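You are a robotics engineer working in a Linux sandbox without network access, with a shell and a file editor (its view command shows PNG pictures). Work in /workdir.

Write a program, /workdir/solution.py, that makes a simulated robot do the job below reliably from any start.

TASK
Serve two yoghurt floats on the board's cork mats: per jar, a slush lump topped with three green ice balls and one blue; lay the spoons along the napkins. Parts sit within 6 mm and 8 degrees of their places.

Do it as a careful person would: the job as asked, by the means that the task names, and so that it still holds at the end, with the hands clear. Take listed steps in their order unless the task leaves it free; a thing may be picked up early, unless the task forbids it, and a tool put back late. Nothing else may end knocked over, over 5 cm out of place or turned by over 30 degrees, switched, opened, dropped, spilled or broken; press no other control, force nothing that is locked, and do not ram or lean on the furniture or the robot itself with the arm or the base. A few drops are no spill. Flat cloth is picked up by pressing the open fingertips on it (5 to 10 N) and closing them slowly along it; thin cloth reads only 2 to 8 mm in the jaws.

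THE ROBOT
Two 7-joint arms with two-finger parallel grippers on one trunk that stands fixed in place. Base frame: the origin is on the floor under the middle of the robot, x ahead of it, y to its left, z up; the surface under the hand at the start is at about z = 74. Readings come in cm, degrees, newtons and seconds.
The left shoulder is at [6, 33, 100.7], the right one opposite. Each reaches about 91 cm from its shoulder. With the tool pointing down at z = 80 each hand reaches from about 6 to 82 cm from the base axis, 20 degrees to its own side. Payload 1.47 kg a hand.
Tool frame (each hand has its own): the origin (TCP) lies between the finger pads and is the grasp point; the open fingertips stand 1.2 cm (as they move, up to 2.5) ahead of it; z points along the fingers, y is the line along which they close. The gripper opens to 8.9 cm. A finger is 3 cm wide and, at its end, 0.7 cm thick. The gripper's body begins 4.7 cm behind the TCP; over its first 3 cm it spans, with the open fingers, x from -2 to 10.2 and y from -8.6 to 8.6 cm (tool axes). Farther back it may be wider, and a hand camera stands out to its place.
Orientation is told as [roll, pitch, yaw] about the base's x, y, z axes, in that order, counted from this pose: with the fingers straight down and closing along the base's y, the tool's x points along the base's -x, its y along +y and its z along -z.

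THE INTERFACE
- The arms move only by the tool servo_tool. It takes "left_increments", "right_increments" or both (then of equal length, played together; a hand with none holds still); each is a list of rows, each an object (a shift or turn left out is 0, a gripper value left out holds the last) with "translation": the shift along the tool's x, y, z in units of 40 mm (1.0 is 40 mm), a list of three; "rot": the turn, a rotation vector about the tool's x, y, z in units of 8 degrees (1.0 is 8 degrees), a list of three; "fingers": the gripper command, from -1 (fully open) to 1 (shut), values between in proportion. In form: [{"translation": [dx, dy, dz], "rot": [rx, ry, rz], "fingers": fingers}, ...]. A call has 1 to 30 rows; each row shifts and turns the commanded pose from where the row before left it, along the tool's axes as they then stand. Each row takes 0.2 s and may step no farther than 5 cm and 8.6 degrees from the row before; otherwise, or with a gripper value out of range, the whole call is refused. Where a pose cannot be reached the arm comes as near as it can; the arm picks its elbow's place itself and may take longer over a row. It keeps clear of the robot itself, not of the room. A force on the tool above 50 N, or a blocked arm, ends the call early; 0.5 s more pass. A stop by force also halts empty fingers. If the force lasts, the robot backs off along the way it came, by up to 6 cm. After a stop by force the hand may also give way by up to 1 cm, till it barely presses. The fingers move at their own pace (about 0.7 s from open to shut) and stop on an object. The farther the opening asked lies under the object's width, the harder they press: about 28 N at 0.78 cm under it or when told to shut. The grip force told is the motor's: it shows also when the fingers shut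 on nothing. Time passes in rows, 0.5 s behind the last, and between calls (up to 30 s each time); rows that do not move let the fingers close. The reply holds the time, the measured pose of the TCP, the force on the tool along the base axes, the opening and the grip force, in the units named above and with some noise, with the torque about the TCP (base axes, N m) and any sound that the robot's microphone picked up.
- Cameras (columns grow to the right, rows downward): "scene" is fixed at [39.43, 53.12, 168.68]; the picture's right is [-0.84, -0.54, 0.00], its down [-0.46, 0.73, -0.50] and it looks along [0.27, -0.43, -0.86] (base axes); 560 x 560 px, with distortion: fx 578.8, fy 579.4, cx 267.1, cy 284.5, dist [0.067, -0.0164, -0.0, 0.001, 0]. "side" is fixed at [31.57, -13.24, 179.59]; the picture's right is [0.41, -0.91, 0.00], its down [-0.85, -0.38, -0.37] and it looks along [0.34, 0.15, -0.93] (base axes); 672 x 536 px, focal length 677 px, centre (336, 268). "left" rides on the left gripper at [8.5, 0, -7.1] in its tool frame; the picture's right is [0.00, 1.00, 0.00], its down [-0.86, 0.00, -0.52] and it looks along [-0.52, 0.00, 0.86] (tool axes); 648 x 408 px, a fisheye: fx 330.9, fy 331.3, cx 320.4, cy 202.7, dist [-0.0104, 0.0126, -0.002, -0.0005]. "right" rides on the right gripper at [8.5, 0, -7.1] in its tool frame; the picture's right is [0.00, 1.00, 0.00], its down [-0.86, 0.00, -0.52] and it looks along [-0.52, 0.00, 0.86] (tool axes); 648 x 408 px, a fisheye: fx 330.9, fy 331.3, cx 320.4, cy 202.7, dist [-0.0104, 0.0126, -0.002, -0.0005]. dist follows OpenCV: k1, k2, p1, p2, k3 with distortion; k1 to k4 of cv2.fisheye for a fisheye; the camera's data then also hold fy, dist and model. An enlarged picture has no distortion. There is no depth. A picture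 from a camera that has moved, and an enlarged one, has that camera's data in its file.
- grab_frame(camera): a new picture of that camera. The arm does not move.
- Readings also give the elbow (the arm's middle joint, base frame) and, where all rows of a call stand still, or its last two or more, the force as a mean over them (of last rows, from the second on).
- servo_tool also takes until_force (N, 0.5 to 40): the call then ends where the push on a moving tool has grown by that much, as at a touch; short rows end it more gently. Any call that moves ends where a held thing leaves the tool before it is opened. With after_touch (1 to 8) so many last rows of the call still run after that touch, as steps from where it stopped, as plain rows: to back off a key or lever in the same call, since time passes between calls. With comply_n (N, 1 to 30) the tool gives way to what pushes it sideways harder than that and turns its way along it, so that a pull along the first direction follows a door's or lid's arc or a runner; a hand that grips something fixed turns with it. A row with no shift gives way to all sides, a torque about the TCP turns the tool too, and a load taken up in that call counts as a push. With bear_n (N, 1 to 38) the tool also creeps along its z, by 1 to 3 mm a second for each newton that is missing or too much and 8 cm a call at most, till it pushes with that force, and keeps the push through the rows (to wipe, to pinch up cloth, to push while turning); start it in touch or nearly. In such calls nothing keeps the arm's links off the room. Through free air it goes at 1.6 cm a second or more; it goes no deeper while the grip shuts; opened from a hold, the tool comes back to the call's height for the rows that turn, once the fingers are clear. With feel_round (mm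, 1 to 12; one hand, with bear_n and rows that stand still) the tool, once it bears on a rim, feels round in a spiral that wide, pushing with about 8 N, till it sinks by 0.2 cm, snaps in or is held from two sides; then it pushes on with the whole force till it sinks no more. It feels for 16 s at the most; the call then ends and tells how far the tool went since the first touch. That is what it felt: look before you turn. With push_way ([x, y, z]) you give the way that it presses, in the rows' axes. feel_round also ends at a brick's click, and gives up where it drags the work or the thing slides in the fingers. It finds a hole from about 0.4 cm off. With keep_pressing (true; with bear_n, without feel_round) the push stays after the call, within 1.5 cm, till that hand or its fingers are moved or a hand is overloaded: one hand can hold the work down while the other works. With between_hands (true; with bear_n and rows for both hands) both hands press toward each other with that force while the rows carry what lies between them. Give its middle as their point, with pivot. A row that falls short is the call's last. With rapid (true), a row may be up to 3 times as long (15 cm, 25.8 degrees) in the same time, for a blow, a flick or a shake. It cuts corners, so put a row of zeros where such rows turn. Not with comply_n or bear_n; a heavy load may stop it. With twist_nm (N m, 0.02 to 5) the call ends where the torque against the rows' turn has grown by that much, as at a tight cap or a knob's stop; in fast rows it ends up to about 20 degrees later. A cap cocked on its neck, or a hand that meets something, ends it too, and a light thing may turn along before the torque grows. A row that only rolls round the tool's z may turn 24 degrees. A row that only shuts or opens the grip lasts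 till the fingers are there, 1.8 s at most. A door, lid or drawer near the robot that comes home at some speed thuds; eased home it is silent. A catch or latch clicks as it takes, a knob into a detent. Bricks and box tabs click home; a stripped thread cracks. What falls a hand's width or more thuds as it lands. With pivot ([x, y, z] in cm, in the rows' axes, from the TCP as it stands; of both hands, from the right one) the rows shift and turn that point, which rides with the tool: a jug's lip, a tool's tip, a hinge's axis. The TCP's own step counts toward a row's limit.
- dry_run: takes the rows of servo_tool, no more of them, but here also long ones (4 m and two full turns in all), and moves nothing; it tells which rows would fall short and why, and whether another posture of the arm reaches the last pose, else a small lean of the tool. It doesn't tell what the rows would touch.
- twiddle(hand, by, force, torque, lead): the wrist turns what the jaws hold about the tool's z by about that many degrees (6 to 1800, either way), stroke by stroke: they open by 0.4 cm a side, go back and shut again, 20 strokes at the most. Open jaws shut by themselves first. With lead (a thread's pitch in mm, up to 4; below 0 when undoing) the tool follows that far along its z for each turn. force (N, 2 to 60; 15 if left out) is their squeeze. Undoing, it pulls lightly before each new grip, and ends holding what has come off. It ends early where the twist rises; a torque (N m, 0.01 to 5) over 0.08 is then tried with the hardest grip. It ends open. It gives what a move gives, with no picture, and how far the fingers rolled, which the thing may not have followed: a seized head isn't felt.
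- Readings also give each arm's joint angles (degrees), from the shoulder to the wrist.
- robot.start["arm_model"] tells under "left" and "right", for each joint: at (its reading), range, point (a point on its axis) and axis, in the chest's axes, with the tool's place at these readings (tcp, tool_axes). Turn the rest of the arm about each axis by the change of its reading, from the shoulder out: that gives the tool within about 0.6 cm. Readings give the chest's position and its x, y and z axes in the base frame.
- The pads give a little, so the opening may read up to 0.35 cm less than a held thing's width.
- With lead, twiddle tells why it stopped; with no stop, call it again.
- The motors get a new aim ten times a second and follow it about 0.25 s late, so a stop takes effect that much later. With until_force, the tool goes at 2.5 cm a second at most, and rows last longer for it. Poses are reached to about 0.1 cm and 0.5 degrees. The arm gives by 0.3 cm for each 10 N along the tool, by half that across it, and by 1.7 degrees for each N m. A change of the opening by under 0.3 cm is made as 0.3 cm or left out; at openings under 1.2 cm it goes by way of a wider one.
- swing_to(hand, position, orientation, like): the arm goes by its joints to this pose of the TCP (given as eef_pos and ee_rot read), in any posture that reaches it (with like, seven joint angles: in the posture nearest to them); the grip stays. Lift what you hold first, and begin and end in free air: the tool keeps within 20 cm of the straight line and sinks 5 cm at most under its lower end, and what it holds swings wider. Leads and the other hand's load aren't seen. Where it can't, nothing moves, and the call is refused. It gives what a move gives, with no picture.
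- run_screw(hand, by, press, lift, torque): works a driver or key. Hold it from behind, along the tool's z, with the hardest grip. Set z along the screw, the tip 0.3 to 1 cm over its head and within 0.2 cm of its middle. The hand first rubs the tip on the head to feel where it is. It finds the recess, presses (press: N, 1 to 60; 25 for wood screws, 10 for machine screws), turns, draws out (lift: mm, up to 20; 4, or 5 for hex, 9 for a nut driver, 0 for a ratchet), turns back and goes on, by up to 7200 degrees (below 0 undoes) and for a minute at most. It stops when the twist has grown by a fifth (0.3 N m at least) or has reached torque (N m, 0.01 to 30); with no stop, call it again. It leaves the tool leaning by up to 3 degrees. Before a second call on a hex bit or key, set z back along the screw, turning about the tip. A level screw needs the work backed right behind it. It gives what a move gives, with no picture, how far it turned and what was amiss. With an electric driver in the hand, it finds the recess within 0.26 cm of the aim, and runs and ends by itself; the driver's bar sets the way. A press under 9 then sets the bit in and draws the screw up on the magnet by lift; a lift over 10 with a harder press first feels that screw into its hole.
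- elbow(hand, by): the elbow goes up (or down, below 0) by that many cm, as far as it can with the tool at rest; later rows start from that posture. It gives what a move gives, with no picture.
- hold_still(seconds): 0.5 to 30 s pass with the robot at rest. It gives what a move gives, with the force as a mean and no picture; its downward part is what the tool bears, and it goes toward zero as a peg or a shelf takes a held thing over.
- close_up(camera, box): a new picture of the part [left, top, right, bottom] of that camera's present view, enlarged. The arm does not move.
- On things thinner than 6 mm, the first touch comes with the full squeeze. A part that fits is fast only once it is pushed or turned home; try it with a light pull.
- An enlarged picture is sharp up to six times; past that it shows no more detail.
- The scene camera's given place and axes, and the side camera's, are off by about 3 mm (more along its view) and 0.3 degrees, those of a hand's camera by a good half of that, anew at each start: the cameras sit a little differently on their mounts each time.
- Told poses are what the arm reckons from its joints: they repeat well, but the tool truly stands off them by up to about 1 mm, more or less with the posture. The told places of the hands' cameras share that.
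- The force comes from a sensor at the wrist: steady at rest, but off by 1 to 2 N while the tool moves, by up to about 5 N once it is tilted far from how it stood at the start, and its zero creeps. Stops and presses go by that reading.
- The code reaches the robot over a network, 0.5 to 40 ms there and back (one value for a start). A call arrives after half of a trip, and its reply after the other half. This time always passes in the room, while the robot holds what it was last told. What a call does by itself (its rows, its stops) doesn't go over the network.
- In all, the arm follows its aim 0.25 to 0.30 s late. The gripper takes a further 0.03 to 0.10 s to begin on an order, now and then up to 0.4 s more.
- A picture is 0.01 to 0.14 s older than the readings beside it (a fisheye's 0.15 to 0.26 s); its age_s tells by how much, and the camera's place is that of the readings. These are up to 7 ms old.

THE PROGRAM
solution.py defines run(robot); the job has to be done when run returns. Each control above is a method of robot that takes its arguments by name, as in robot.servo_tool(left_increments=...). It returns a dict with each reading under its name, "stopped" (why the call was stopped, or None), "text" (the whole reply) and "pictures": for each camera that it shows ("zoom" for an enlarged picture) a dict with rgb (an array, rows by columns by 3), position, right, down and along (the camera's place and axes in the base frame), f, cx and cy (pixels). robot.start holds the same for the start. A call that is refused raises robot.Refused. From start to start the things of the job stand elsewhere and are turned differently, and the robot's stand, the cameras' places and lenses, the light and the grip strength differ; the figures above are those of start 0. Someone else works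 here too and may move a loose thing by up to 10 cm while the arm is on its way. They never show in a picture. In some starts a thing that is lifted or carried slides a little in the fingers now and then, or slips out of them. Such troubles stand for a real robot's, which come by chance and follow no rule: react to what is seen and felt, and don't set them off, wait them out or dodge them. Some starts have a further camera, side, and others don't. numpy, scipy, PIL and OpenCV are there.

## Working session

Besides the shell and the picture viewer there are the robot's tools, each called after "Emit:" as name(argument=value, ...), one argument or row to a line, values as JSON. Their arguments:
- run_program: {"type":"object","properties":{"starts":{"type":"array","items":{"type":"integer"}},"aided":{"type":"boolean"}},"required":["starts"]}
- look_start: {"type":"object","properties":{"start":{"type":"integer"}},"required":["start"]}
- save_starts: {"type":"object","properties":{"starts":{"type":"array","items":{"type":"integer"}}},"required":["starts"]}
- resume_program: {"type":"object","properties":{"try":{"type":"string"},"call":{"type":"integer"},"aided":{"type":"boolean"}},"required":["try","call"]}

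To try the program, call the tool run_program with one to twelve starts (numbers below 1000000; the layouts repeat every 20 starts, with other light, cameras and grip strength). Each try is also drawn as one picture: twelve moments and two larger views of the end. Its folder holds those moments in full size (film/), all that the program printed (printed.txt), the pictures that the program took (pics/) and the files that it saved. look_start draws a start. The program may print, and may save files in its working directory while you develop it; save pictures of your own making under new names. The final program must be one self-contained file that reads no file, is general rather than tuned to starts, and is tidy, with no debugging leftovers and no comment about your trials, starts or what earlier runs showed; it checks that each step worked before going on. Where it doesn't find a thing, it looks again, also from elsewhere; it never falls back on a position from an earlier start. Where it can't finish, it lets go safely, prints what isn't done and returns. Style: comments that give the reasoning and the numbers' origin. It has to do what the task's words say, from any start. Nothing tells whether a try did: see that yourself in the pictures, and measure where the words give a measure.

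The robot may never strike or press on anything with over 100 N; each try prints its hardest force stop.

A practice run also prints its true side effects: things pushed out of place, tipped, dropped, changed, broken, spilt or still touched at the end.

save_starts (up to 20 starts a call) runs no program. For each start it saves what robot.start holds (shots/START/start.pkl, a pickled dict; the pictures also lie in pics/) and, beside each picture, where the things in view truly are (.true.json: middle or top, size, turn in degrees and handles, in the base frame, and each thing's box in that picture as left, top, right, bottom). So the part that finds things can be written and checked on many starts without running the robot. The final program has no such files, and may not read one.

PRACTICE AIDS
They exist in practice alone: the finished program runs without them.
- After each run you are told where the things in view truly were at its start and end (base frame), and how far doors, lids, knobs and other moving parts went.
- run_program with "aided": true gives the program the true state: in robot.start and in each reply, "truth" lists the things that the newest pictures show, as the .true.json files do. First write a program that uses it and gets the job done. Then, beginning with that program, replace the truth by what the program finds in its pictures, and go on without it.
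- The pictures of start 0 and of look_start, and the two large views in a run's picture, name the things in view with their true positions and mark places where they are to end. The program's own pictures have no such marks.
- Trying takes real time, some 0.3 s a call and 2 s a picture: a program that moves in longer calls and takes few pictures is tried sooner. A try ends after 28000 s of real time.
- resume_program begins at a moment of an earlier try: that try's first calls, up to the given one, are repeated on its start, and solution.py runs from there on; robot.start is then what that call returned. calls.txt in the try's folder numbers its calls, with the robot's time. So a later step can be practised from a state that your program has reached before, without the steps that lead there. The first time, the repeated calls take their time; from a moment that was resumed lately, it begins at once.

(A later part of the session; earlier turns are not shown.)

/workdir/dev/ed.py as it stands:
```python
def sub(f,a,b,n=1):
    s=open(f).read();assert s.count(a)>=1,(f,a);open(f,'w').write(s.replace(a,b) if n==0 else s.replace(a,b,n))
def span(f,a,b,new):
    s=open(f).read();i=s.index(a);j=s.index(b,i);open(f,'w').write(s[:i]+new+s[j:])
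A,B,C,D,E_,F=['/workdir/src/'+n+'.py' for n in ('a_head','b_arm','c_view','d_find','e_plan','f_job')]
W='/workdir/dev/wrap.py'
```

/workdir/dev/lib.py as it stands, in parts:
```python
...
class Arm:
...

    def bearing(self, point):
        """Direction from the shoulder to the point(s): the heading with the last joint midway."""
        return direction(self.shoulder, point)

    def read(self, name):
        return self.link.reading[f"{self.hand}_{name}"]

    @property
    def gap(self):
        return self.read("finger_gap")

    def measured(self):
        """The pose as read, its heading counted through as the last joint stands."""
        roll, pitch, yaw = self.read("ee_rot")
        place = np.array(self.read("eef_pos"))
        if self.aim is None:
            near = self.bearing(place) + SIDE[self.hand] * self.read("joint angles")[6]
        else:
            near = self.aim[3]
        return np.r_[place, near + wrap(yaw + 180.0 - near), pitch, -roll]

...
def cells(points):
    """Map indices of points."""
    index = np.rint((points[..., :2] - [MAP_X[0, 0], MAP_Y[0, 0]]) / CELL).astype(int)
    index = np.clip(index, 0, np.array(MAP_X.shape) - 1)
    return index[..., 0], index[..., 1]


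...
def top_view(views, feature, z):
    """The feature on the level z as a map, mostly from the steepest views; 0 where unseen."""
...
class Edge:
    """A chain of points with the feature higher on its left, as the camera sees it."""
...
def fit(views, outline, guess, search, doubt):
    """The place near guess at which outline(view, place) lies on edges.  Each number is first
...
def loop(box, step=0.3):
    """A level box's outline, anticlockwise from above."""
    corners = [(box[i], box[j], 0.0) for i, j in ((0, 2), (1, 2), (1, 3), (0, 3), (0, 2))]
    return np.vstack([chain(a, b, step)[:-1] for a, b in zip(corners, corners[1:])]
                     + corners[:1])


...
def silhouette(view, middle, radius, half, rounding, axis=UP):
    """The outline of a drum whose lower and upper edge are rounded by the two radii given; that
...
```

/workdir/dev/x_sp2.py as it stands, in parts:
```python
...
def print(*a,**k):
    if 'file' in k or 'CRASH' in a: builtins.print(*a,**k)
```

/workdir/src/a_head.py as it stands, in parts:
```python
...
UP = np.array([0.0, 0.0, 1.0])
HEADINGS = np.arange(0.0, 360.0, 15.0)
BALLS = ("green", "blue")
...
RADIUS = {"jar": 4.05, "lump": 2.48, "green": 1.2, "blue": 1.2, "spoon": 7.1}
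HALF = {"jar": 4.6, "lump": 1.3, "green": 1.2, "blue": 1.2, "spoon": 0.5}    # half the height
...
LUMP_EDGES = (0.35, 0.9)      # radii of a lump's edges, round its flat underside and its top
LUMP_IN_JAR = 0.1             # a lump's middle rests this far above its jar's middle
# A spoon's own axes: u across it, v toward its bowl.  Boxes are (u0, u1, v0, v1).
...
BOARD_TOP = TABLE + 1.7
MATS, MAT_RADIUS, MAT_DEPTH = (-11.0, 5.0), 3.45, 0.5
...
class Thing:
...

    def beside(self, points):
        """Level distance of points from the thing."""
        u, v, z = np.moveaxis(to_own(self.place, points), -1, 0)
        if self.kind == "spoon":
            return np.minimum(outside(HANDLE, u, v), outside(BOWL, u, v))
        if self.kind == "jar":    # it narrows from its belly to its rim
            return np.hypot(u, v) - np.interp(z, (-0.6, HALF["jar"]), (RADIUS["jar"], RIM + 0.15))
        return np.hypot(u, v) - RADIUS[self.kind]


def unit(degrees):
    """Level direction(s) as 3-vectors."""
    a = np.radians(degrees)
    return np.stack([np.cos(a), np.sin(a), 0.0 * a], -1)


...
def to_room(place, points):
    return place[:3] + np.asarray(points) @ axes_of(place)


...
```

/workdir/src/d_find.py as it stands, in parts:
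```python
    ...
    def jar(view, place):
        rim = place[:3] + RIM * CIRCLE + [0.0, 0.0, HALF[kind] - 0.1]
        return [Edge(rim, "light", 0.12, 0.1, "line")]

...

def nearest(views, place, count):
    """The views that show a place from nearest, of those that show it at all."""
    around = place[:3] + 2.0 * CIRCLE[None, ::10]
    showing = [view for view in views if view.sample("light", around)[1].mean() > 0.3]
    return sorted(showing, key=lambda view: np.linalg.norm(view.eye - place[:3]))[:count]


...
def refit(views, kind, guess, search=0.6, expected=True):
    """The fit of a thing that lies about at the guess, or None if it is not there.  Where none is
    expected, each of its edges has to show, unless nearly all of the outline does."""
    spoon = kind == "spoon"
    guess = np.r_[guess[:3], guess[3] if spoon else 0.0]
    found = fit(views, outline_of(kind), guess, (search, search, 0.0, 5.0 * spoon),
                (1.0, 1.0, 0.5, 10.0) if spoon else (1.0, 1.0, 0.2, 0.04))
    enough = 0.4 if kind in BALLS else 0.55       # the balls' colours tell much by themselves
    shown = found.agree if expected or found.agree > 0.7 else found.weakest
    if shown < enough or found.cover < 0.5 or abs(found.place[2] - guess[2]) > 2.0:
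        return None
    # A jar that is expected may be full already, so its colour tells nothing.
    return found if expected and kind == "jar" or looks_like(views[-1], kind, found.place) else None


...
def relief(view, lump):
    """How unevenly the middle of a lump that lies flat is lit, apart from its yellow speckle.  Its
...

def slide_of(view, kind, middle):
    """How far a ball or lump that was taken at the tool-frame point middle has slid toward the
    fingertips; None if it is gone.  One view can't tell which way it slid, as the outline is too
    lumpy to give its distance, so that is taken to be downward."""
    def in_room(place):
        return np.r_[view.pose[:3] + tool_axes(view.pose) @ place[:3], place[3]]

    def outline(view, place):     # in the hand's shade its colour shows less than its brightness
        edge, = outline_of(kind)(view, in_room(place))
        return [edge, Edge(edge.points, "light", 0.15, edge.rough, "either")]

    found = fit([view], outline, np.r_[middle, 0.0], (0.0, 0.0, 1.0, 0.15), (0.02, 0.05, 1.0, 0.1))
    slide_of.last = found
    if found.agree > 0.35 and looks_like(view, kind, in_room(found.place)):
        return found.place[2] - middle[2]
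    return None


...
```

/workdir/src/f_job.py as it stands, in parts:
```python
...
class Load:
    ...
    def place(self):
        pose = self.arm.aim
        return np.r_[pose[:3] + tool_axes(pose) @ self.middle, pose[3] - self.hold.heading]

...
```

View /tmp/a.png

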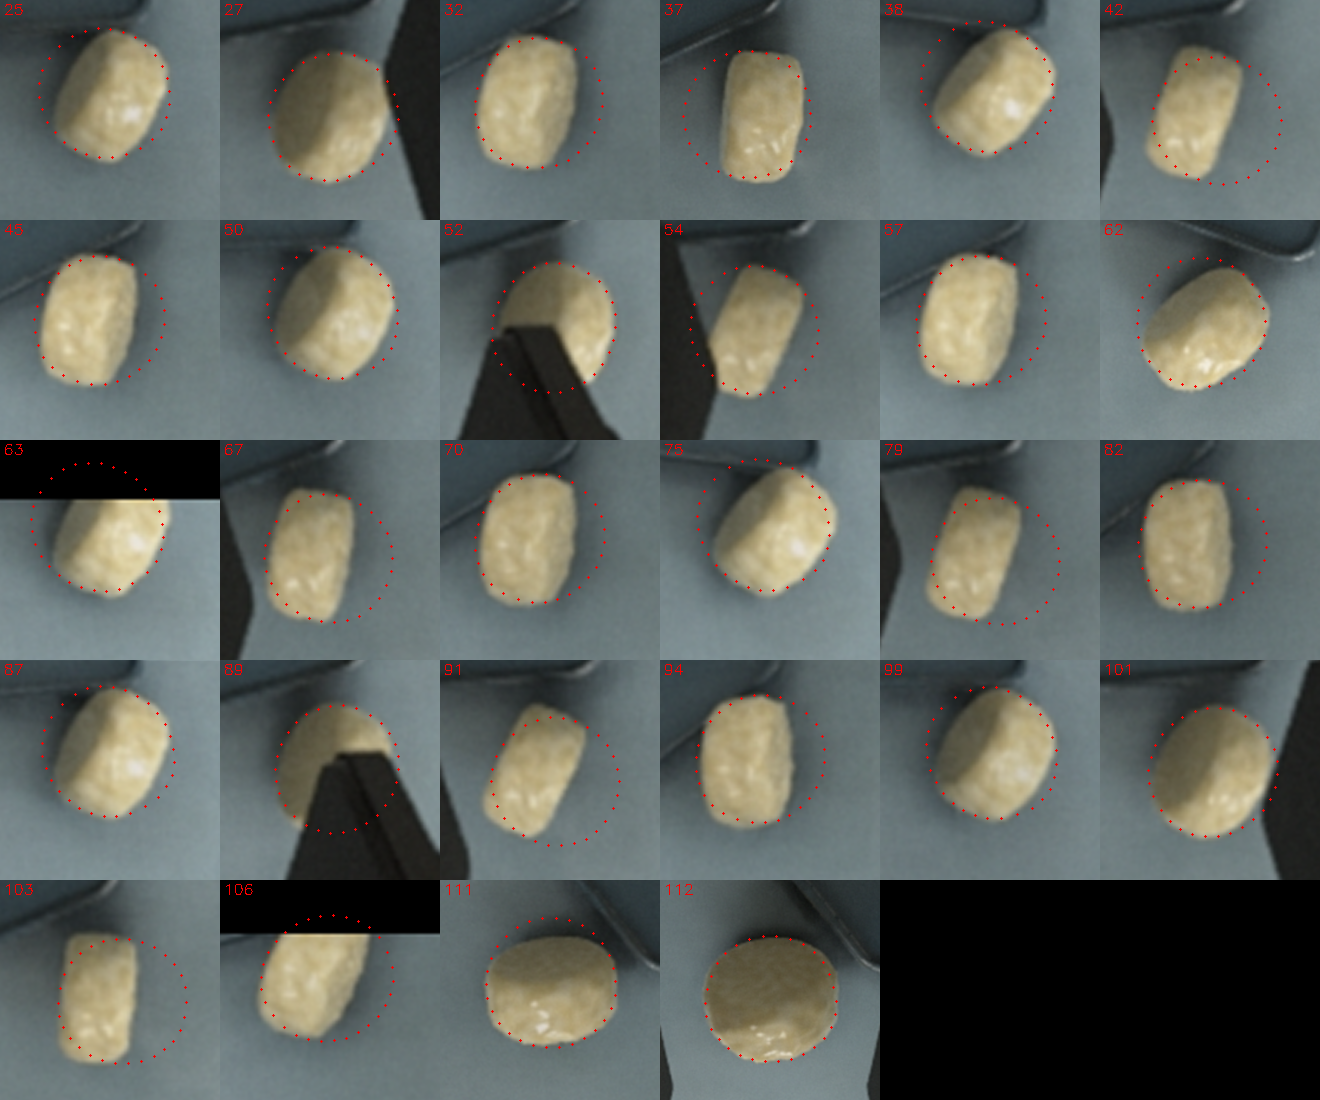

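Emit:
resume_program(
  try="083_start4019",
  call=160,
)

```text
start 4019: the program ran to its end; ended at 1181 s after 643 calls; force stops 0; side effects: fl glass0 is still touched; picture: runs/085_start4019/film.png
truly, at the start (base frame, cm): serving board middle [41.1, -2.3, 74.9], turned -169.0 degrees; glass jar middle [66.2, 17.9, 78.6], turned -3.0 degrees; slush lump middle [57.1, 36.9, 75.7], turned -80.0 degrees; float spoon middle [71.1, -29.7, 76.1], turned -99.0 degrees; green ice ball middle [34.7, -35.7, 75.2], turned 11.0 degrees; green ice ball middle [76.1, -41.5, 75.2], turned 136.0 degrees; green ice ball middle [67.5, -10.8, 75.2], turned -176.0 degrees; blue ice ball middle [36.7, -22.7, 75.2], turned -46.0 degrees; glass jar middle [71.3, -2.8, 78.6], turned 92.0 degrees; slush lump middle [58.4, 29.0, 75.7], turned -80.0 degrees; float spoon middle [70.3, -34.8, 76.1], turned -99.0 degrees; green ice ball middle [60.0, -43.7, 75.2], turned 134.0 degrees; green ice ball middle [38.2, -16.7, 75.2], turned -1.0 degrees; green ice ball middle [66.4, -42.4, 75.2], turned 51.0 degrees; blue ice ball middle [45.9, -34.8, 75.2], turned 29.0 degrees; ice ball mould middle [55.5, -29.0, 74.4], turned -90.0 degrees
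truly, at the end (base frame, cm): serving board middle [41.1, -2.4, 74.9], turned -169.0 degrees; glass jar middle [13.8, -5.2, 78.6], turned -21.0 degrees; slush lump middle [57.1, 36.9, 75.7], turned -80.0 degrees; float spoon middle [71.1, -29.7, 76.1], turned -99.0 degrees; green ice ball middle [34.7, -35.7, 75.2], turned 11.0 degrees; green ice ball middle [76.1, -41.5, 75.2], turned 136.0 degrees; green ice ball middle [67.5, -10.8, 75.2], turned -176.0 degrees; blue ice ball middle [36.7, -22.7, 75.2], turned -46.0 degrees; glass jar middle [21.7, -6.8, 78.6], turned 26.0 degrees; slush lump middle [58.4, 29.0, 75.7], turned -80.0 degrees; float spoon middle [70.3, -34.8, 76.1], turned -99.0 degrees; green ice ball middle [60.0, -43.7, 75.2], turned 134.0 degrees; green ice ball middle [38.2, -16.7, 75.2], turned -1.0 degrees; green ice ball middle [66.4, -42.4, 75.2], turned 51.0 degrees; blue ice ball middle [45.9, -34.8, 75.2], turned 29.0 degrees; slush dish middle [57.7, 33.0, 74.4], turned -80.0 degrees
Looking again: the jar is not where it was.
Looking again: the jar is not where it was.
Looking again: the jar is not where it was.
Looking again: the jar is not where it was.
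Looking again: the jar is not where it was.
Looking again: the jar is not where it was.
Looking again: the jar is not where it was put.
Looking again: the jar is not where it was.
Looking again: the jar is not where it was.
Looking again: the jar is not where it was.
Looking again: the jar is not where it was.
Looking again: an arm fell short of its aim.
Looking again: the jar is not where it was put.
Looking again: the jar is not where it was.
Looking again: the jar is not where it was.
Looking again: the jar is not where it was.
Not done: jar 1, jar 2, lump in jar 1, lump in jar 2, green ball in jar 1, green ball in jar 1, green ball in jar 1, blue ball in jar 1, green ball in jar 2, green ball in jar 2, green ball in jar 2, blue ball in jar 2, spoon 1, spoon 2
```

```bash
cd /workdir; cut -c1-190 runs/085_start4019/notes.txt | head -120
```

```text
[0 t235] clear 8.87 8.87 
[8 t266] survey [ 31.08  -4.28  75.72 370.86] [2, 2, 6, 2, 2]
[8 t266] plan jar 1 left [51.84  0.18 78.6   0.  ] 0.0 330.0 0.0 -0.0
[9 t281] board [-0.04 -0.07  0.   -0.09] 0.56 0.39
TROUBLE the jar is not where it was
[10 t288] clear 8.87 8.87 
[18 t317] survey [ 31.08  -4.28  75.72 370.85] [2, 2, 6, 2, 2]
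[18 t317] plan jar 1 left [51.79  0.19 78.6   0.  ] 0.0 330.0 0.0 -0.0
[19 t330] board [-0.02 -0.08  0.   -0.11] 0.54 0.39
TROUBLE the jar is not where it was
[21 t341] clear 8.87 8.87 
   swing left [ 32.  48. 100.   0.   0.   0.] [-138.7, 63.2, 132.2, 139.5, -41.1, 92.4, 12.4]
[29 t376] survey [ 31.07  -4.27  75.73 370.88] [2, 2, 6, 2, 2]
[29 t376] plan jar 1 left [51.01 -1.21 78.6   0.  ] 0.0 270.0 0.0 0.9
   swing right [ 32. -48. 100.   0.   0.   0.] [-2.5, -38.7, -21.7, 142.4, -14.0, 74.4, -16.0]
[30 t391] board [-0.04 -0.09  0.   -0.03] 0.68 0.57
TROUBLE the jar is not where it was
[32 t402] clear 8.87 8.87 
[40 t432] survey [ 31.09  -4.23  75.72 370.79] [2, 2, 6, 2, 2]
[40 t432] plan jar 1 left [51.94  0.51 78.6   0.  ] 8.0 300.0 8.0 2.33
[41 t446] board [ 0.01 -0.11  0.    0.04] 0.7 0.57
TROUBLE the jar is not where it was
[43 t456] clear 8.87 8.87 
[51 t488] survey [ 31.08  -4.28  75.72 370.87] [2, 2, 6, 2, 2]
[51 t488] plan jar 1 left [49.13 -3.49 78.6   0.  ] 8.0 0.0 8.0 4.22
[52 t502] board [-0.04 -0.11  0.   -0.03] 0.68 0.54
TROUBLE the jar is not where it was
[53 t507] clear 8.87 8.87 
[61 t535] survey [ 31.08  -4.26  75.72 370.85] [2, 2, 6, 2, 2]
[61 t535] plan jar 1 left [50.99 -1.22 78.6   0.  ] 0.0 330.0 0.0 3.31
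[62 t548] board [-0.04 -0.13  0.    0.07] 0.72 0.74
TROUBLE the jar is not where it was
[64 t559] clear 8.87 8.87 
[72 t591] survey [ 31.07  -4.27  75.72 370.88] [2, 2, 6, 2, 2]
[72 t591] plan jar 1 left [50.8   0.32 78.6   0.  ] 0.0 0.0 0.0 3.35
[73 t605] board [-0.06 -0.12  0.   -0.01] 0.71 0.81
[75 t624] took [51.22 -0.4  78.6   0.  ] [-0.06  0.    1.75] 7.92 28.4
[76 t639] board [-0.03 -0.01  0.    0.02] 0.76 0.59
[76 t645] down False [ 0.   0.  -0.6  0.   0.   0. ]
[76 t645] release [ 20.24  -6.52  80.97 -60.     0.     0.  ] 7.8 24.7 [-0.1  0.5 -1.5]
TROUBLE the jar is not where it was put
[77 t654] clear 8.87 8.87 
[85 t685] survey [ 31.08  -4.22  75.72 370.9 ] [2, 2, 6, 2, 2]
[85 t685] plan jar 1 right [20.11 -5.24 80.3   0.  ] 0.0 60.0 0.0 2.67
[86 t701] board [-0.05  0.09  0.    0.03] 0.73 0.55
TROUBLE the jar is not where it was
[87 t708] clear 8.87 8.87 
[95 t742] survey [ 31.08  -4.23  75.73 370.84] [2, 2, 6, 2, 2]
[95 t742] plan jar 1 left [20.63 -5.46 80.3   0.  ] 0.0 240.0 0.0 3.28
   swing right [ 32. -48. 100.   0.   0.   0.] [6.9, -40.8, -28.9, 142.1, -18.9, 76.0, -11.0]
[96 t758] board [-0.05 -0.17  0.    0.1 ] 0.74 0.84
TROUBLE the jar is not where it was
[97 t764] clear 8.87 8.87 
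[105 t795] survey [ 31.08  -4.26  75.73 370.93] [2, 2, 6, 2, 2]
[105 t795] plan jar 1 left [20.86 -4.1  80.3   0.  ] 0.0 0.0 0.0 3.48
[106 t810] board [-0.02 -0.05  0.   -0.06] 0.7 0.5
TROUBLE the jar is not where it was
[107 t815] clear 8.87 8.87 
[115 t844] survey [ 31.08  -4.24  75.72 370.86] [2, 2, 6, 2, 2]
[115 t844] plan jar 1 left [19.71 -5.05 80.3   0.  ] 8.0 15.0 8.0 3.4
   swing right [ 32. -48. 100.   0.   0.   0.] [-2.9, -38.3, -21.6, 142.5, -13.8, 74.0, -16.4]
[116 t860] board [ 0.   -0.06  0.    0.11] 0.6 0.39
TROUBLE the jar is not where it was
[117 t863] clear 8.87 8.87 
[125 t895] survey [ 31.08  -4.24  75.72 370.9 ] [2, 2, 6, 2, 2]
[125 t895] plan jar 1 left [20.83 -5.58 80.3   0.  ] 0.0 330.0 0.0 3.76
   short: left [19. -7. 90. 30. 40.  0.] [19. -7. 90. 29. 38. -0.] [ 42.  11.  48. 122. -41.  78. 140.] 5.7 ['13: the arm would meet the other arm; short by 0.9 cm and 2.0 degrees)']
   swing left [ 19.39  -6.68 100.    29.2   38.    -0.2 ] [41.3, 1.7, 48.8, 114.1, -33.7, 86.6, 128.2]
   short: left [19. -7. 90. 30. 40.  0.] [20. -6. 90. 29. 38. -0.] [-14. -42.  93. 127.   5.  62. 102.] 5.7 ['20: the arm would meet the other arm; short by 1.0 cm and 1.0 degrees)']
[125 t920] clear 8.87 8.87 
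   swing left [ 32.  48. 100.   0.   0.   0.] [14.5, -43.9, -34.2, 141.3, -23.4, 78.3, -6.4]
[133 t955] survey [ 31.07  -4.28  75.73 370.85] [2, 2, 6, 2, 2]
TROUBLE the jar is not where it was put
[134 t972] clear 8.87 8.87 
[142 t1003] survey [ 31.08  -4.27  75.73 370.88] [1, 2, 6, 2, 2]
[142 t1003] plan jar 1 left [71.35 -2.62 78.6   0.  ] 16.0 285.0 16.0 1.47
   swing right [ 32. -48. 100.   0.   0.   0.] [23.6, -48.7, -39.8, 140.8, -29.2, 81.9, -0.3]
[143 t1019] board [-0.04 -0.09  0.   -0.11] 0.61 0.39
[145 t1038] took [71.18 -2.85 78.6   0.  ] [-0.05  0.    1.44] 7.83 28.0
[146 t1059] board [-0.21  0.01  0.    0.26] 0.76 0.07
[146 t1060] down True [0.08 0.08 1.2  0.1  0.1  0.3 ]
[146 t1060] release [  20.56   -6.08   82.44 -134.9    16.1     0.3 ] 7.83 28.2 [ 1.4  0.  -1.2]
[147 t1068] board [ 0.03 -0.02  0.    0.17] 0.95 0.59
[147 t1068] check jar 1 [   0.93   -0.5     0.46 -370.93] 7.19
TROUBLE the jar is not where it was
[148 t1072] clear 8.87 8.87 
[156 t1100] survey [ 31.28  -4.25  75.73 370.99] [2, 2, 6, 2, 2]
[157 t1115] board [-0.03  0.11  0.   -0.03] 0.98 0.17
[157 t1115] check jar 1 [   0.94   -0.49    0.47 -370.99] 2.84
TROUBLE the jar is not where it was
[158 t1125] clear 8.87 8.87 
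[166 t1154] survey [ 31.28  -4.26  75.72 371.02] [1, 2, 6, 2, 2]
[166 t1154] plan jar 1 left [22.57 -6.95 80.3   0.  ] 0.0 300.0 0.0 1.6
[167 t1168] board [-0.03 -0.09  0.    0.05] 0.7 0.72
TROUBLE the jar is not where it was
[168 t1172] clear 8.87 8.87 
```

View /workdir/runs/085_start4019/film.png

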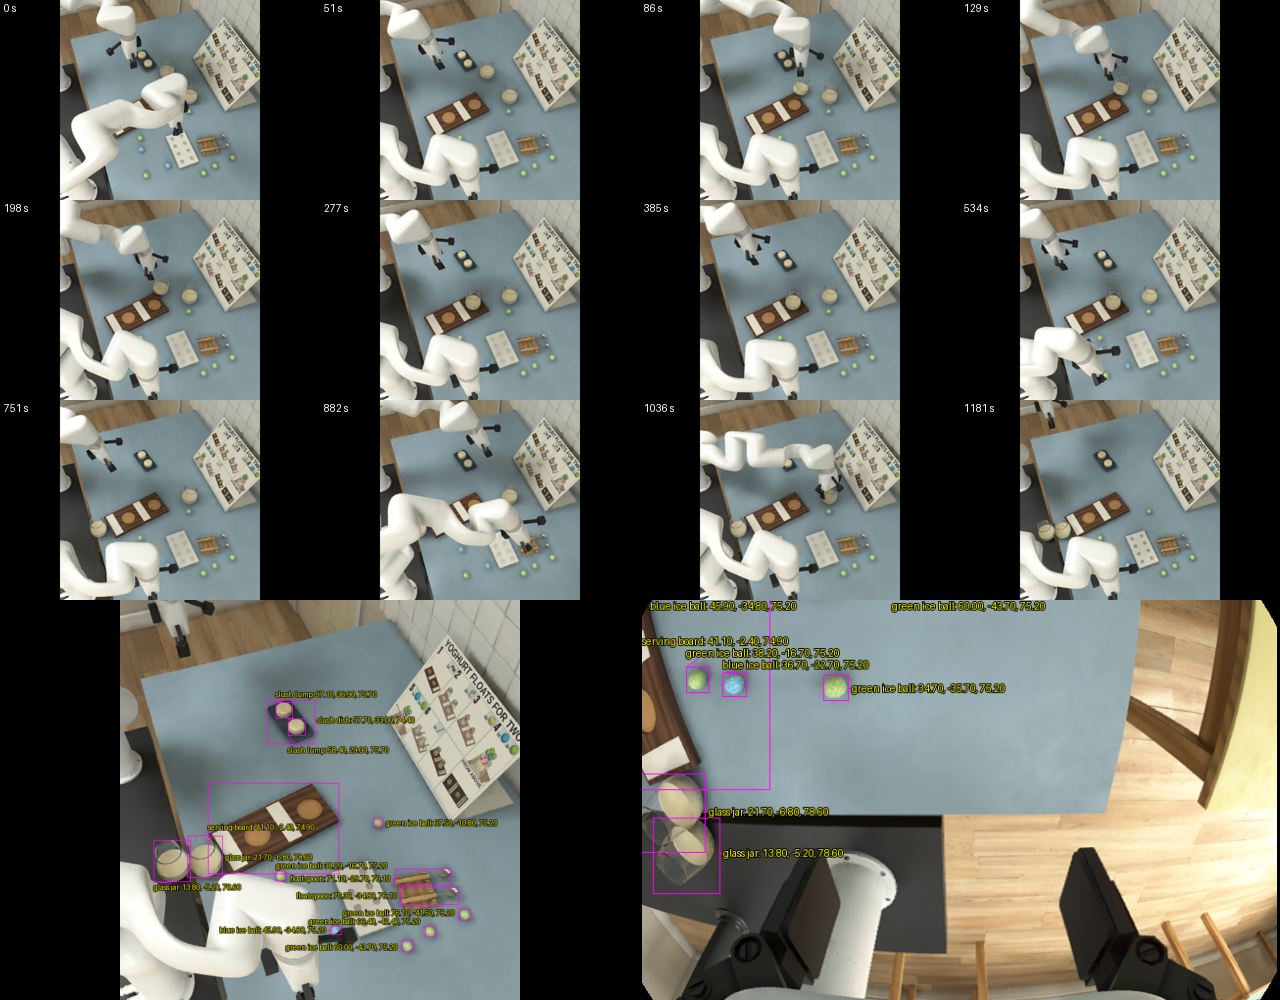

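```bash
cd /workdir/runs && n=$(ls -d 0[4-8]*_start* | wc -l); echo runs $n; cat 0[4-8]*_start*/printed.txt | grep "Looking again" | sort | uniq -c | sort -rn | head -24; echo; for f in $(grep -l "lump is not in the fingers" 0[4-8]*_start*/printed.txt); do echo "$(dirname $f) slips $(grep -c 'lump is not in the fingers' $f) | $(grep -c 'lump is not where\|no lump' $f) | $(tail -1 $f | cut -c1-60)"; done; grep -n -A20 "^def find_board" ../src/d_find.py
```

```text
runs 160
     58 Looking again: the spoon is not in the fingers.
     27 Looking again: the jar is not where it was.
     21 Looking again: no spoon can be reached.
     15 Looking again: the lump in jar 1 does not lie flat.
      9 Looking again: the lump is not in the fingers.
      8 Looking again: the green is not in the fingers.
      7 Looking again: the fingers met something on the way down to the spoon.
      6 Looking again: the spoon can't be brought to its place.
      6 Looking again: the blue is not where it was.
      5 Looking again: the spoon is not where it was.
      5 Looking again: the jar is not in the fingers.
      4 Looking again: no lump is in view.
      3 Looking again: the lump is not where it was.
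      3 Looking again: the jar slid down in the fingers.
      3 Looking again: the green is not where it was.
      3 Looking again: a jar is not where it was.
      2 Looking again: the jar is not where it was put.
      2 Looking again: the blue is not in the fingers.
      1 Looking again: there is no room to turn a spoon over.
      1 Looking again: the fingers met something on the way down to the jar.
      1 Looking again: the board is not in view.
      1 Looking again: the blue does not show between the fingers.
      1 Looking again: no spoon is in view.
      1 Looking again: an arm fell short of its aim.

044_start547 slips 2 | 0 | Both floats are served.
044_start611 slips 1 | 0 | Both floats are served.
060_start1119 slips 1 | 0 | Both floats are served.
065_start826 slips 1 | 0 | Looking again: the lump is not in the fingers.
072_start3011 slips 3 | 0 | Both floats are served.
084_start4019 slips 1 | 6 | Both floats are served.
281:def find_board(views, area, yaws):
282-    """The board is the one large reddish thing.  Turned half round it would still have its
283-    napkins and one mat in place, so several candidates are compared."""
284-    def pattern(u, v):
285-        edge = outside(BOARD, u, v)
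286-        paper = np.min([outside(box, u, v) for box in NAPKINS], 0) < 0.0
287-        return (edge < 0.0) & ~paper, paper | ((edge > 0.0) & (edge < 1.0))
288-
289-    image = np.clip((top_view(views, "red", BOARD_TOP) - 0.12) / 0.2, 0.0, 1.0)
290-    guesses = []
291-    for x, y, yaw in matches(image, area, pattern, 18.5, 0.2, 5.0, yaws)[:3]:
292-        guess = np.array([x, y, BOARD_TOP, yaw])
293-        between_napkins = np.mean(NAPKINS, 0)[:2].mean()
294-        guesses += [guess, np.r_[to_room(guess, [2 * between_napkins, 0.0, 0.0]), yaw + 180.0]]
295-    fits = [fit_board(views, guess, 1.5) for guess in guesses
296-            if np.abs(wrap(guess[3] - yaws)).min() < 10.0]
297-    best = max(fits, key=lambda found: found.agree, default=None)
298-    return best.place if best and best.agree > 0.45 else None     # jars may cover both mats
299-
300-
301-def find_rest(views, area, yaw):
```

```bash
cd /workdir && cp -r src src_084 && grep -n -A42 "^def find_sunk_lump" src/d_find.py | head -60; grep -n -A52 "    def take(self" src/f_job.py; grep -n -A16 "def set_down" src/f_job.py; cat dev/x_lean.py | head -40
```

```text
194:def find_sunk_lump(view, jar):
195-    """The lump in a jar that is seen from above, in a list; empty if it has none.  It is as cream
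196-    as the yoghurt, but casts a shadow on that.  It may lie flat, lean on the glass or stand on
197-    its edge."""
198-    def fit_at(tilt, yaw):
199-        def outline(view, place):
200-            axis = cos * UP + sin * unit(place[3])
201-            points = silhouette(view, place[:3], 2.5, 1.33, LUMP_EDGES, axis)
202-            return [Edge(points, "light", 0.1, 0.07)]
203-
204-        sin, cos = np.sin(np.radians(tilt)), np.cos(np.radians(tilt))
205-        guess = jar[:3] + LUMP_IN_JAR * UP
206-        if tilt:                  # it stands higher, and toward one side
207-            guess += (RADIUS["lump"] - HALF["lump"]) * UP - 0.7 * unit(yaw)
208-        search = 0.7 if tilt else 1.3
209-        found = fit([view], outline, np.r_[guess, yaw], (search, search, 0.0, 0.0),
210-                    (2.0, 2.0, 0.05, 10.0))
211-        return found.agree - 0.1 * bool(tilt), Thing("lump", found.place, True, tilt)
212-
213-    view.narrow(jar[:3] + (MOUTH - 0.25) * CIRCLE + HALF["jar"] * UP)
214-    fits = [fit_at(0.0, 0.0)]
215-    if fits[0][0] < 0.8:
216-        fits += [fit_at(tilt, yaw) for tilt in (35.0, 45.0, 57.0, 68.0, 90.0) for yaw in HEADINGS]
217-    agree, lump = max(fits, key=lambda found: found[0])
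218-    find_sunk_lump.last = agree, lump
219-    # The outline is much the same either way round.  One that leans has its top toward the axis.
220-    if lump.tilt == 0.0:
221-        lump.flipped = relief(view, lump.place) < 0.005
222-    elif lump.tilt == 90.0:
223-        lump.place[3] += max((0.0, 180.0), key=lambda turn: roughness(view, lump.place, turn))
224-    elif unit(lump.place[3]) @ (lump.place[:3] - jar[:3]) > 0.0:
225-        lump.place[3] += 180.0
226-    return [lump] if agree > 0.48 else []     # an empty jar reads under 0.3, a lump over 0.65
227-
228-
229-def relief(view, lump):
230-    """How unevenly the middle of a lump that lies flat is lit, apart from its yellow speckle.  Its
231-    heaped top reads 0.006 or more, its flat underside 0.004 at most."""
232-    def detail(image):
233-        fine = ndimage.gaussian_filter(image, 1.5) - ndimage.gaussian_filter(image, 5.0)
234-        return fine[np.hypot(us[:, None], us) < 1.4]
235-
236-    us = np.arange(-1.6, 1.61, 0.05)
276:    def take(self, plan):
277-        arm, thing, kind = plan.arm, plan.thing, plan.thing.kind
278-        jaws = JAWS[kind]
279-
280-        def grasp():
281-            return pose_for(arm, kind, plan.hold, Goal(thing.place))
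282-
283-        def sighted(views):
284-            found = refit(views, kind, thing.place)
285-            if found is None:
286-                raise Trouble(f"the {kind} is not where it was")
287-            return self.room.resting(kind, found.place)
288-
289-        far = None
290-        # Only from about straight above does a rim show evenly all round, and a height not matter.
291-        if kind != "jar" and plan.hold.tilt >= 0.0:
292-            self.travel(arm, raised(grasp()), OPEN)
293-            far = self.look_past_jars(arm, thing)
294-        far = far or self.overlook(arm, thing.place[:3], ABOVE["jar"], grasp()[3])
295-        thing.place = sighted([far])
296-        # A second look, with the fingertips just above it, is as late as a look can be.
297-        above = {"jar": 7.0, "spoon": 5.0}.get(kind, 3.5)
298-        self.travel(arm, shifted(grasp(), [0.0, 0.0, above]), max(jaws.wide, 5.0))
299-        near = self.look_past_jars(arm, thing)
300-        if near:
301-            place = sighted([near])
302-            if apart(place, thing.place) > 0.5:
303-                thing.place = place
304-            elif kind != "jar":
305-                thing.place = sighted([far, near])
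306-        pose = grasp()
307-        self.go(arm, shifted(pose, [0.0, 0.0, above - 0.7]), gap=jaws.wide)
308-        # What a spoon lies on that is neither in its forks nor on the board is only guessed, so
309-        # the fingers feel for it.
310-        doubt = 0.9 * (kind == "spoon" and thing.place[2] < SADDLE + HALF[kind] - 0.1)
311-        if arm.feel(shifted(pose, -doubt * UP), 4.0, 0.3):
312-            if arm.aim[2] > pose[2] + 0.45 + doubt:
313-                raise Trouble(f"the fingers met something on the way down to the {kind}")
314-            arm.move(shifted(arm.aim, 0.25 * UP))
315-        thing.place[2] += bool(doubt) * (arm.aim[2] - pose[2])
316-        arm.grip(jaws.asked)
317-        arm.settle()
318-        middle = (thing.place[:3] - arm.aim[:3]) @ tool_axes(arm.aim)
319-        middle[1] = 0.0           # the jaws centre it
320-        self.load = Load(arm, thing, plan.hold, middle, arm.gap)
321-        self.check_load()
322-
323-    def put_pose(self, goal):
324-        """The best pose for the load at the goal."""
325-        load = self.load
326-        kind, family = load.thing.kind, load.hold.family
327-        choices = [hold for hold in holds(kind) if hold.family == family]
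328-        best = ranked(self.room, load.arm, load.thing, goal, choices, load.middle)
339:    def set_down(self, pose):
340-        """Lower the load till it stands, and let it go."""
341-        arm, kind = self.load.arm, self.load.thing.kind
342-        near = shifted(pose, [0.0, 0.0, 0.9])
343-        met = arm.feel(near, 4.0, 0.4)
344-        if not met:
345-            arm.trim(near)
346-            met = arm.feel(shifted(pose, [0.0, 0.0, -0.6]), 2.0, 0.1)
347-        self.note("down", met, arm.aim - pose)
348-        if met and arm.aim[2] > pose[2] + 1.5:
349-            raise Trouble(f"the {kind} met something on the way down")
350-        self.release()
351-
352-    def put_on_table(self, goal):
353-        pose = self.put_pose(goal)
354-        self.travel(self.load.arm, shifted(pose, [0.0, 0.0, 2.0]))
355-        self.set_down(pose)

def run(robot):
    link = Link(robot); arm = Arm(link, "right")
    before = Thing("lump", np.array([0,0,0,231.]), True, 90.)
    def state():
        nonlocal before
        arm.rise(90.0); arm.move(pose_with(np.array([60.9,-6.8,99.]), CAMERA, 60., 16.), gap=OPEN); arm.settle()
        d = robot.grab_frame(camera="right"); tr = d["truth"]
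        g = lambda n: [t for t in tr if t['name']==n and t['centre'][1]<0][0]
        J, L = g('glass jar'), g('slush lump')
        v = View(d["pictures"]["right"], arm.aim, arm.gap).calibrate(np.zeros(3), np.zeros(2))
        before = (find_sunk_lump(v, np.array(J['centre']), before) or [before])[0]
        print('   jar', J['centre'], 'lump', np.array(L['centre'])-J['centre'], 'tilt', L['tilt'], 'seen', before.place[3].round(), before.tilt)
        return np.array(J['centre']), np.array(L['centre']), L['tilt']
    J, L, t = state()
    for tilt, reach, force in VARIANTS:
        if t < 5 or t > 170: break
        arm.grip(0.0)
        h = wrap(before.place[3] + 180.0); d = unit(h); side = (L - J) * [1,1,0] - ((L - J) @ d) * d
        start = (L - J) @ d
        edge = np.array([PAD, 0, tip(0.0)])
        at = lambda r, z: pose_with(np.r_[(J + r*d + side)[:2], z], edge, h, tilt)
        arm.move(raised(at(start, 84.2)), at(start, 84.2), step=2.0)
        met = arm.feel(at(start, 82.0), 1.5, 0.07); out = []
        a0 = arm.aim.copy()
        def peek():
            F = np.array(arm.read("contact_force")); p = carried(arm.aim[None], edge[None])[0,0]
            L = [t for t in robot.grab_frame(camera="scene")["truth"] + robot.grab_frame(camera="right")["truth"] if t['name']=='slush lump' and t['centre'][1]<0][0]
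            return 'r%.2f z%.2f H%.1f N%.1f s%.1f t%d' % ((p-J)@d, p[2], F@d, F[2], (L['centre']-J)@d, L['tilt'])
        out.append(peek())
        for part in range(4):
            way = np.linspace(arm.aim, shifted(arm.aim, (reach-start)/4*d), 9)[1:]
            st = arm.play(list(way), bear_n=force); arm.sync(); out.append(peek())
        arm.feel(shifted(arm.aim, -1.5*UP), 2.5, 0.1); out.append(peek())
        print(tilt, round(start,2), reach, force, met, *out, sep=' | ')
        J, L, t = state()
VARIANTS = [(-8., 2.55, 2.0), (-8., 2.55, 2.0), (-24., 2.2, 3.0)]
```

```bash
cd /workdir/dev && python3 - <<'E'
from ed import *
# board
sub(D,'''    """The board is the one large reddish thing.  Turned half round it would still have its
    napkins and one mat in place, so several candidates are compared."""
''','''    """The board is the one large reddish thing.  Turned half round it would still have its
    napkins and one mat in place, but no wood round the other mat."""
''')
sub(D,'''    image = np.clip((top_view(views, "red", BOARD_TOP) - 0.12) / 0.2, 0.0, 1.0)
    guesses = []
''','''    def merit(found):
        round_mat = to_room(found.place, loop((MATS[0] - 4.0, MATS[0] + 4.0, -6.0, 6.0)))
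        return found.agree + image[cells(round_mat)].mean()

    image = np.clip((top_view(views, "red", BOARD_TOP) - 0.12) / 0.2, 0.0, 1.0)
    guesses = []
''')
sub(D,'''    best = max(fits, key=lambda found: found.agree, default=None)
    return best.place if best''','''    best = max(fits, key=merit, default=None)
    return best.place if best''')
# lumps
sub(A,'''LUMP_IN_JAR =''','''ON_EDGE = RADIUS["lump"] - HALF["lump"]   # a lump's middle is this much higher on its edge
LUMP_IN_JAR =''')
sub(A,'''    def beside(self, points):''','''    @property
    def half(self):
        """Half its height; for a lump that has to be turned, the most that this comes to."""
        return RADIUS["lump"] if self.kind == "lump" and self.tilt else HALF[self.kind]

    def beside(self, points):''')
sub(D,'''def nearest(views, place, count):''','''def tipped_lump(tilt, feature, step):
    """The same for a lump whose top is tipped that far toward its yaw."""
    def outline(view, place):
        axis = np.cos(np.radians(tilt)) * UP + np.sin(np.radians(tilt)) * unit(place[3])
        return [Edge(silhouette(view, place[:3], 2.5, 1.33, LUMP_EDGES, axis), feature, step, 0.07)]

    return outline


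def nearest(views, place, count):''')
sub(D,'''    enough = 0.4 if kind in BALLS else 0.55       # the balls' colours tell much by themselves
''','''    enough = 0.4 if kind in BALLS else 0.55       # the balls' colours tell much by themselves
    if kind == "lump" and found.agree < enough:   # it may have fallen and stand on its edge
        fits = [fit(views, tipped_lump(90.0, "slush", 0.25), guess + [0.0, 0.0, ON_EDGE, yaw],
                    (search, search, 0.0, 0.0), (1.0, 1.0, 0.1, 10.0)) for yaw in HEADINGS[:12]]
        found, enough = max(fits, key=lambda found: found.agree), 0.7
''')
span(D,'''        def outline(view, place):
            axis = cos * UP''','''        return found.agree - 0.1''','''        guess = jar[:3] + LUMP_IN_JAR * UP
        if tilt:                  # it stands higher, and toward one side
            guess += ON_EDGE * UP - 0.7 * unit(yaw)
        search = 0.7 if tilt else 1.3
        found = fit([view], tipped_lump(tilt, "light", 0.1), np.r_[guess, yaw],
                    (search, search, 0.0, 0.0), (2.0, 2.0, 0.05, 10.0))
''')
s=open(D).read();i=s.index('def relief(');j=s.index('def slide_of(');print(s[i:j])
E
```

```text
def relief(view, lump):
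    """How unevenly the middle of a lump that lies flat is lit, apart from its yellow speckle.  Its
    heaped top reads 0.006 or more, its flat underside 0.004 at most."""
    def detail(image):
        fine = ndimage.gaussian_filter(image, 1.5) - ndimage.gaussian_filter(image, 5.0)
        return fine[np.hypot(us[:, None], us) < 1.4]

    us = np.arange(-1.6, 1.61, 0.05)
    grid = lump[:3] + np.stack(np.broadcast_arrays(us[:, None], us, HALF["lump"]), -1)
    shade = detail(np.log(view.sample("shade", grid)[0] + 0.05))
    speckle = detail(view.sample("yellow", grid)[0])
    return np.std(shade - speckle * (shade @ speckle) / (speckle @ speckle + 1e-9))


def roughness(view, lump, turn):
    """How ragged the outline of a lump on its edge is, on the side that is turned so far from its
    yaw.  Along its flat underside that reads about 0.005, along its heaped top over 0.012."""
    us, vs = np.arange(1.05, 1.85, 0.01), np.arange(-1.6, 1.61, 0.1)
    grid = np.stack(np.broadcast_arrays(us, vs[:, None], 0.5), -1)
    light, seen = view.sample("light", to_room(lump + [0.0, 0.0, 0.0, turn], grid))
    rise = ndimage.gaussian_filter(np.log(light + 0.05), (1.5, 3.0), order=(0, 1), mode="nearest")
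    edge = (rise * seen).argmin(1)
    shown = seen[np.arange(len(vs)), np.minimum(edge + 4, len(us) - 1)] & (edge > 0)
    if shown.sum() < 12:
        return np.inf
    vs, us = vs[shown], us[edge[shown]]
    return np.std(us - np.polyval(np.polyfit(vs, us, 2), vs))
```

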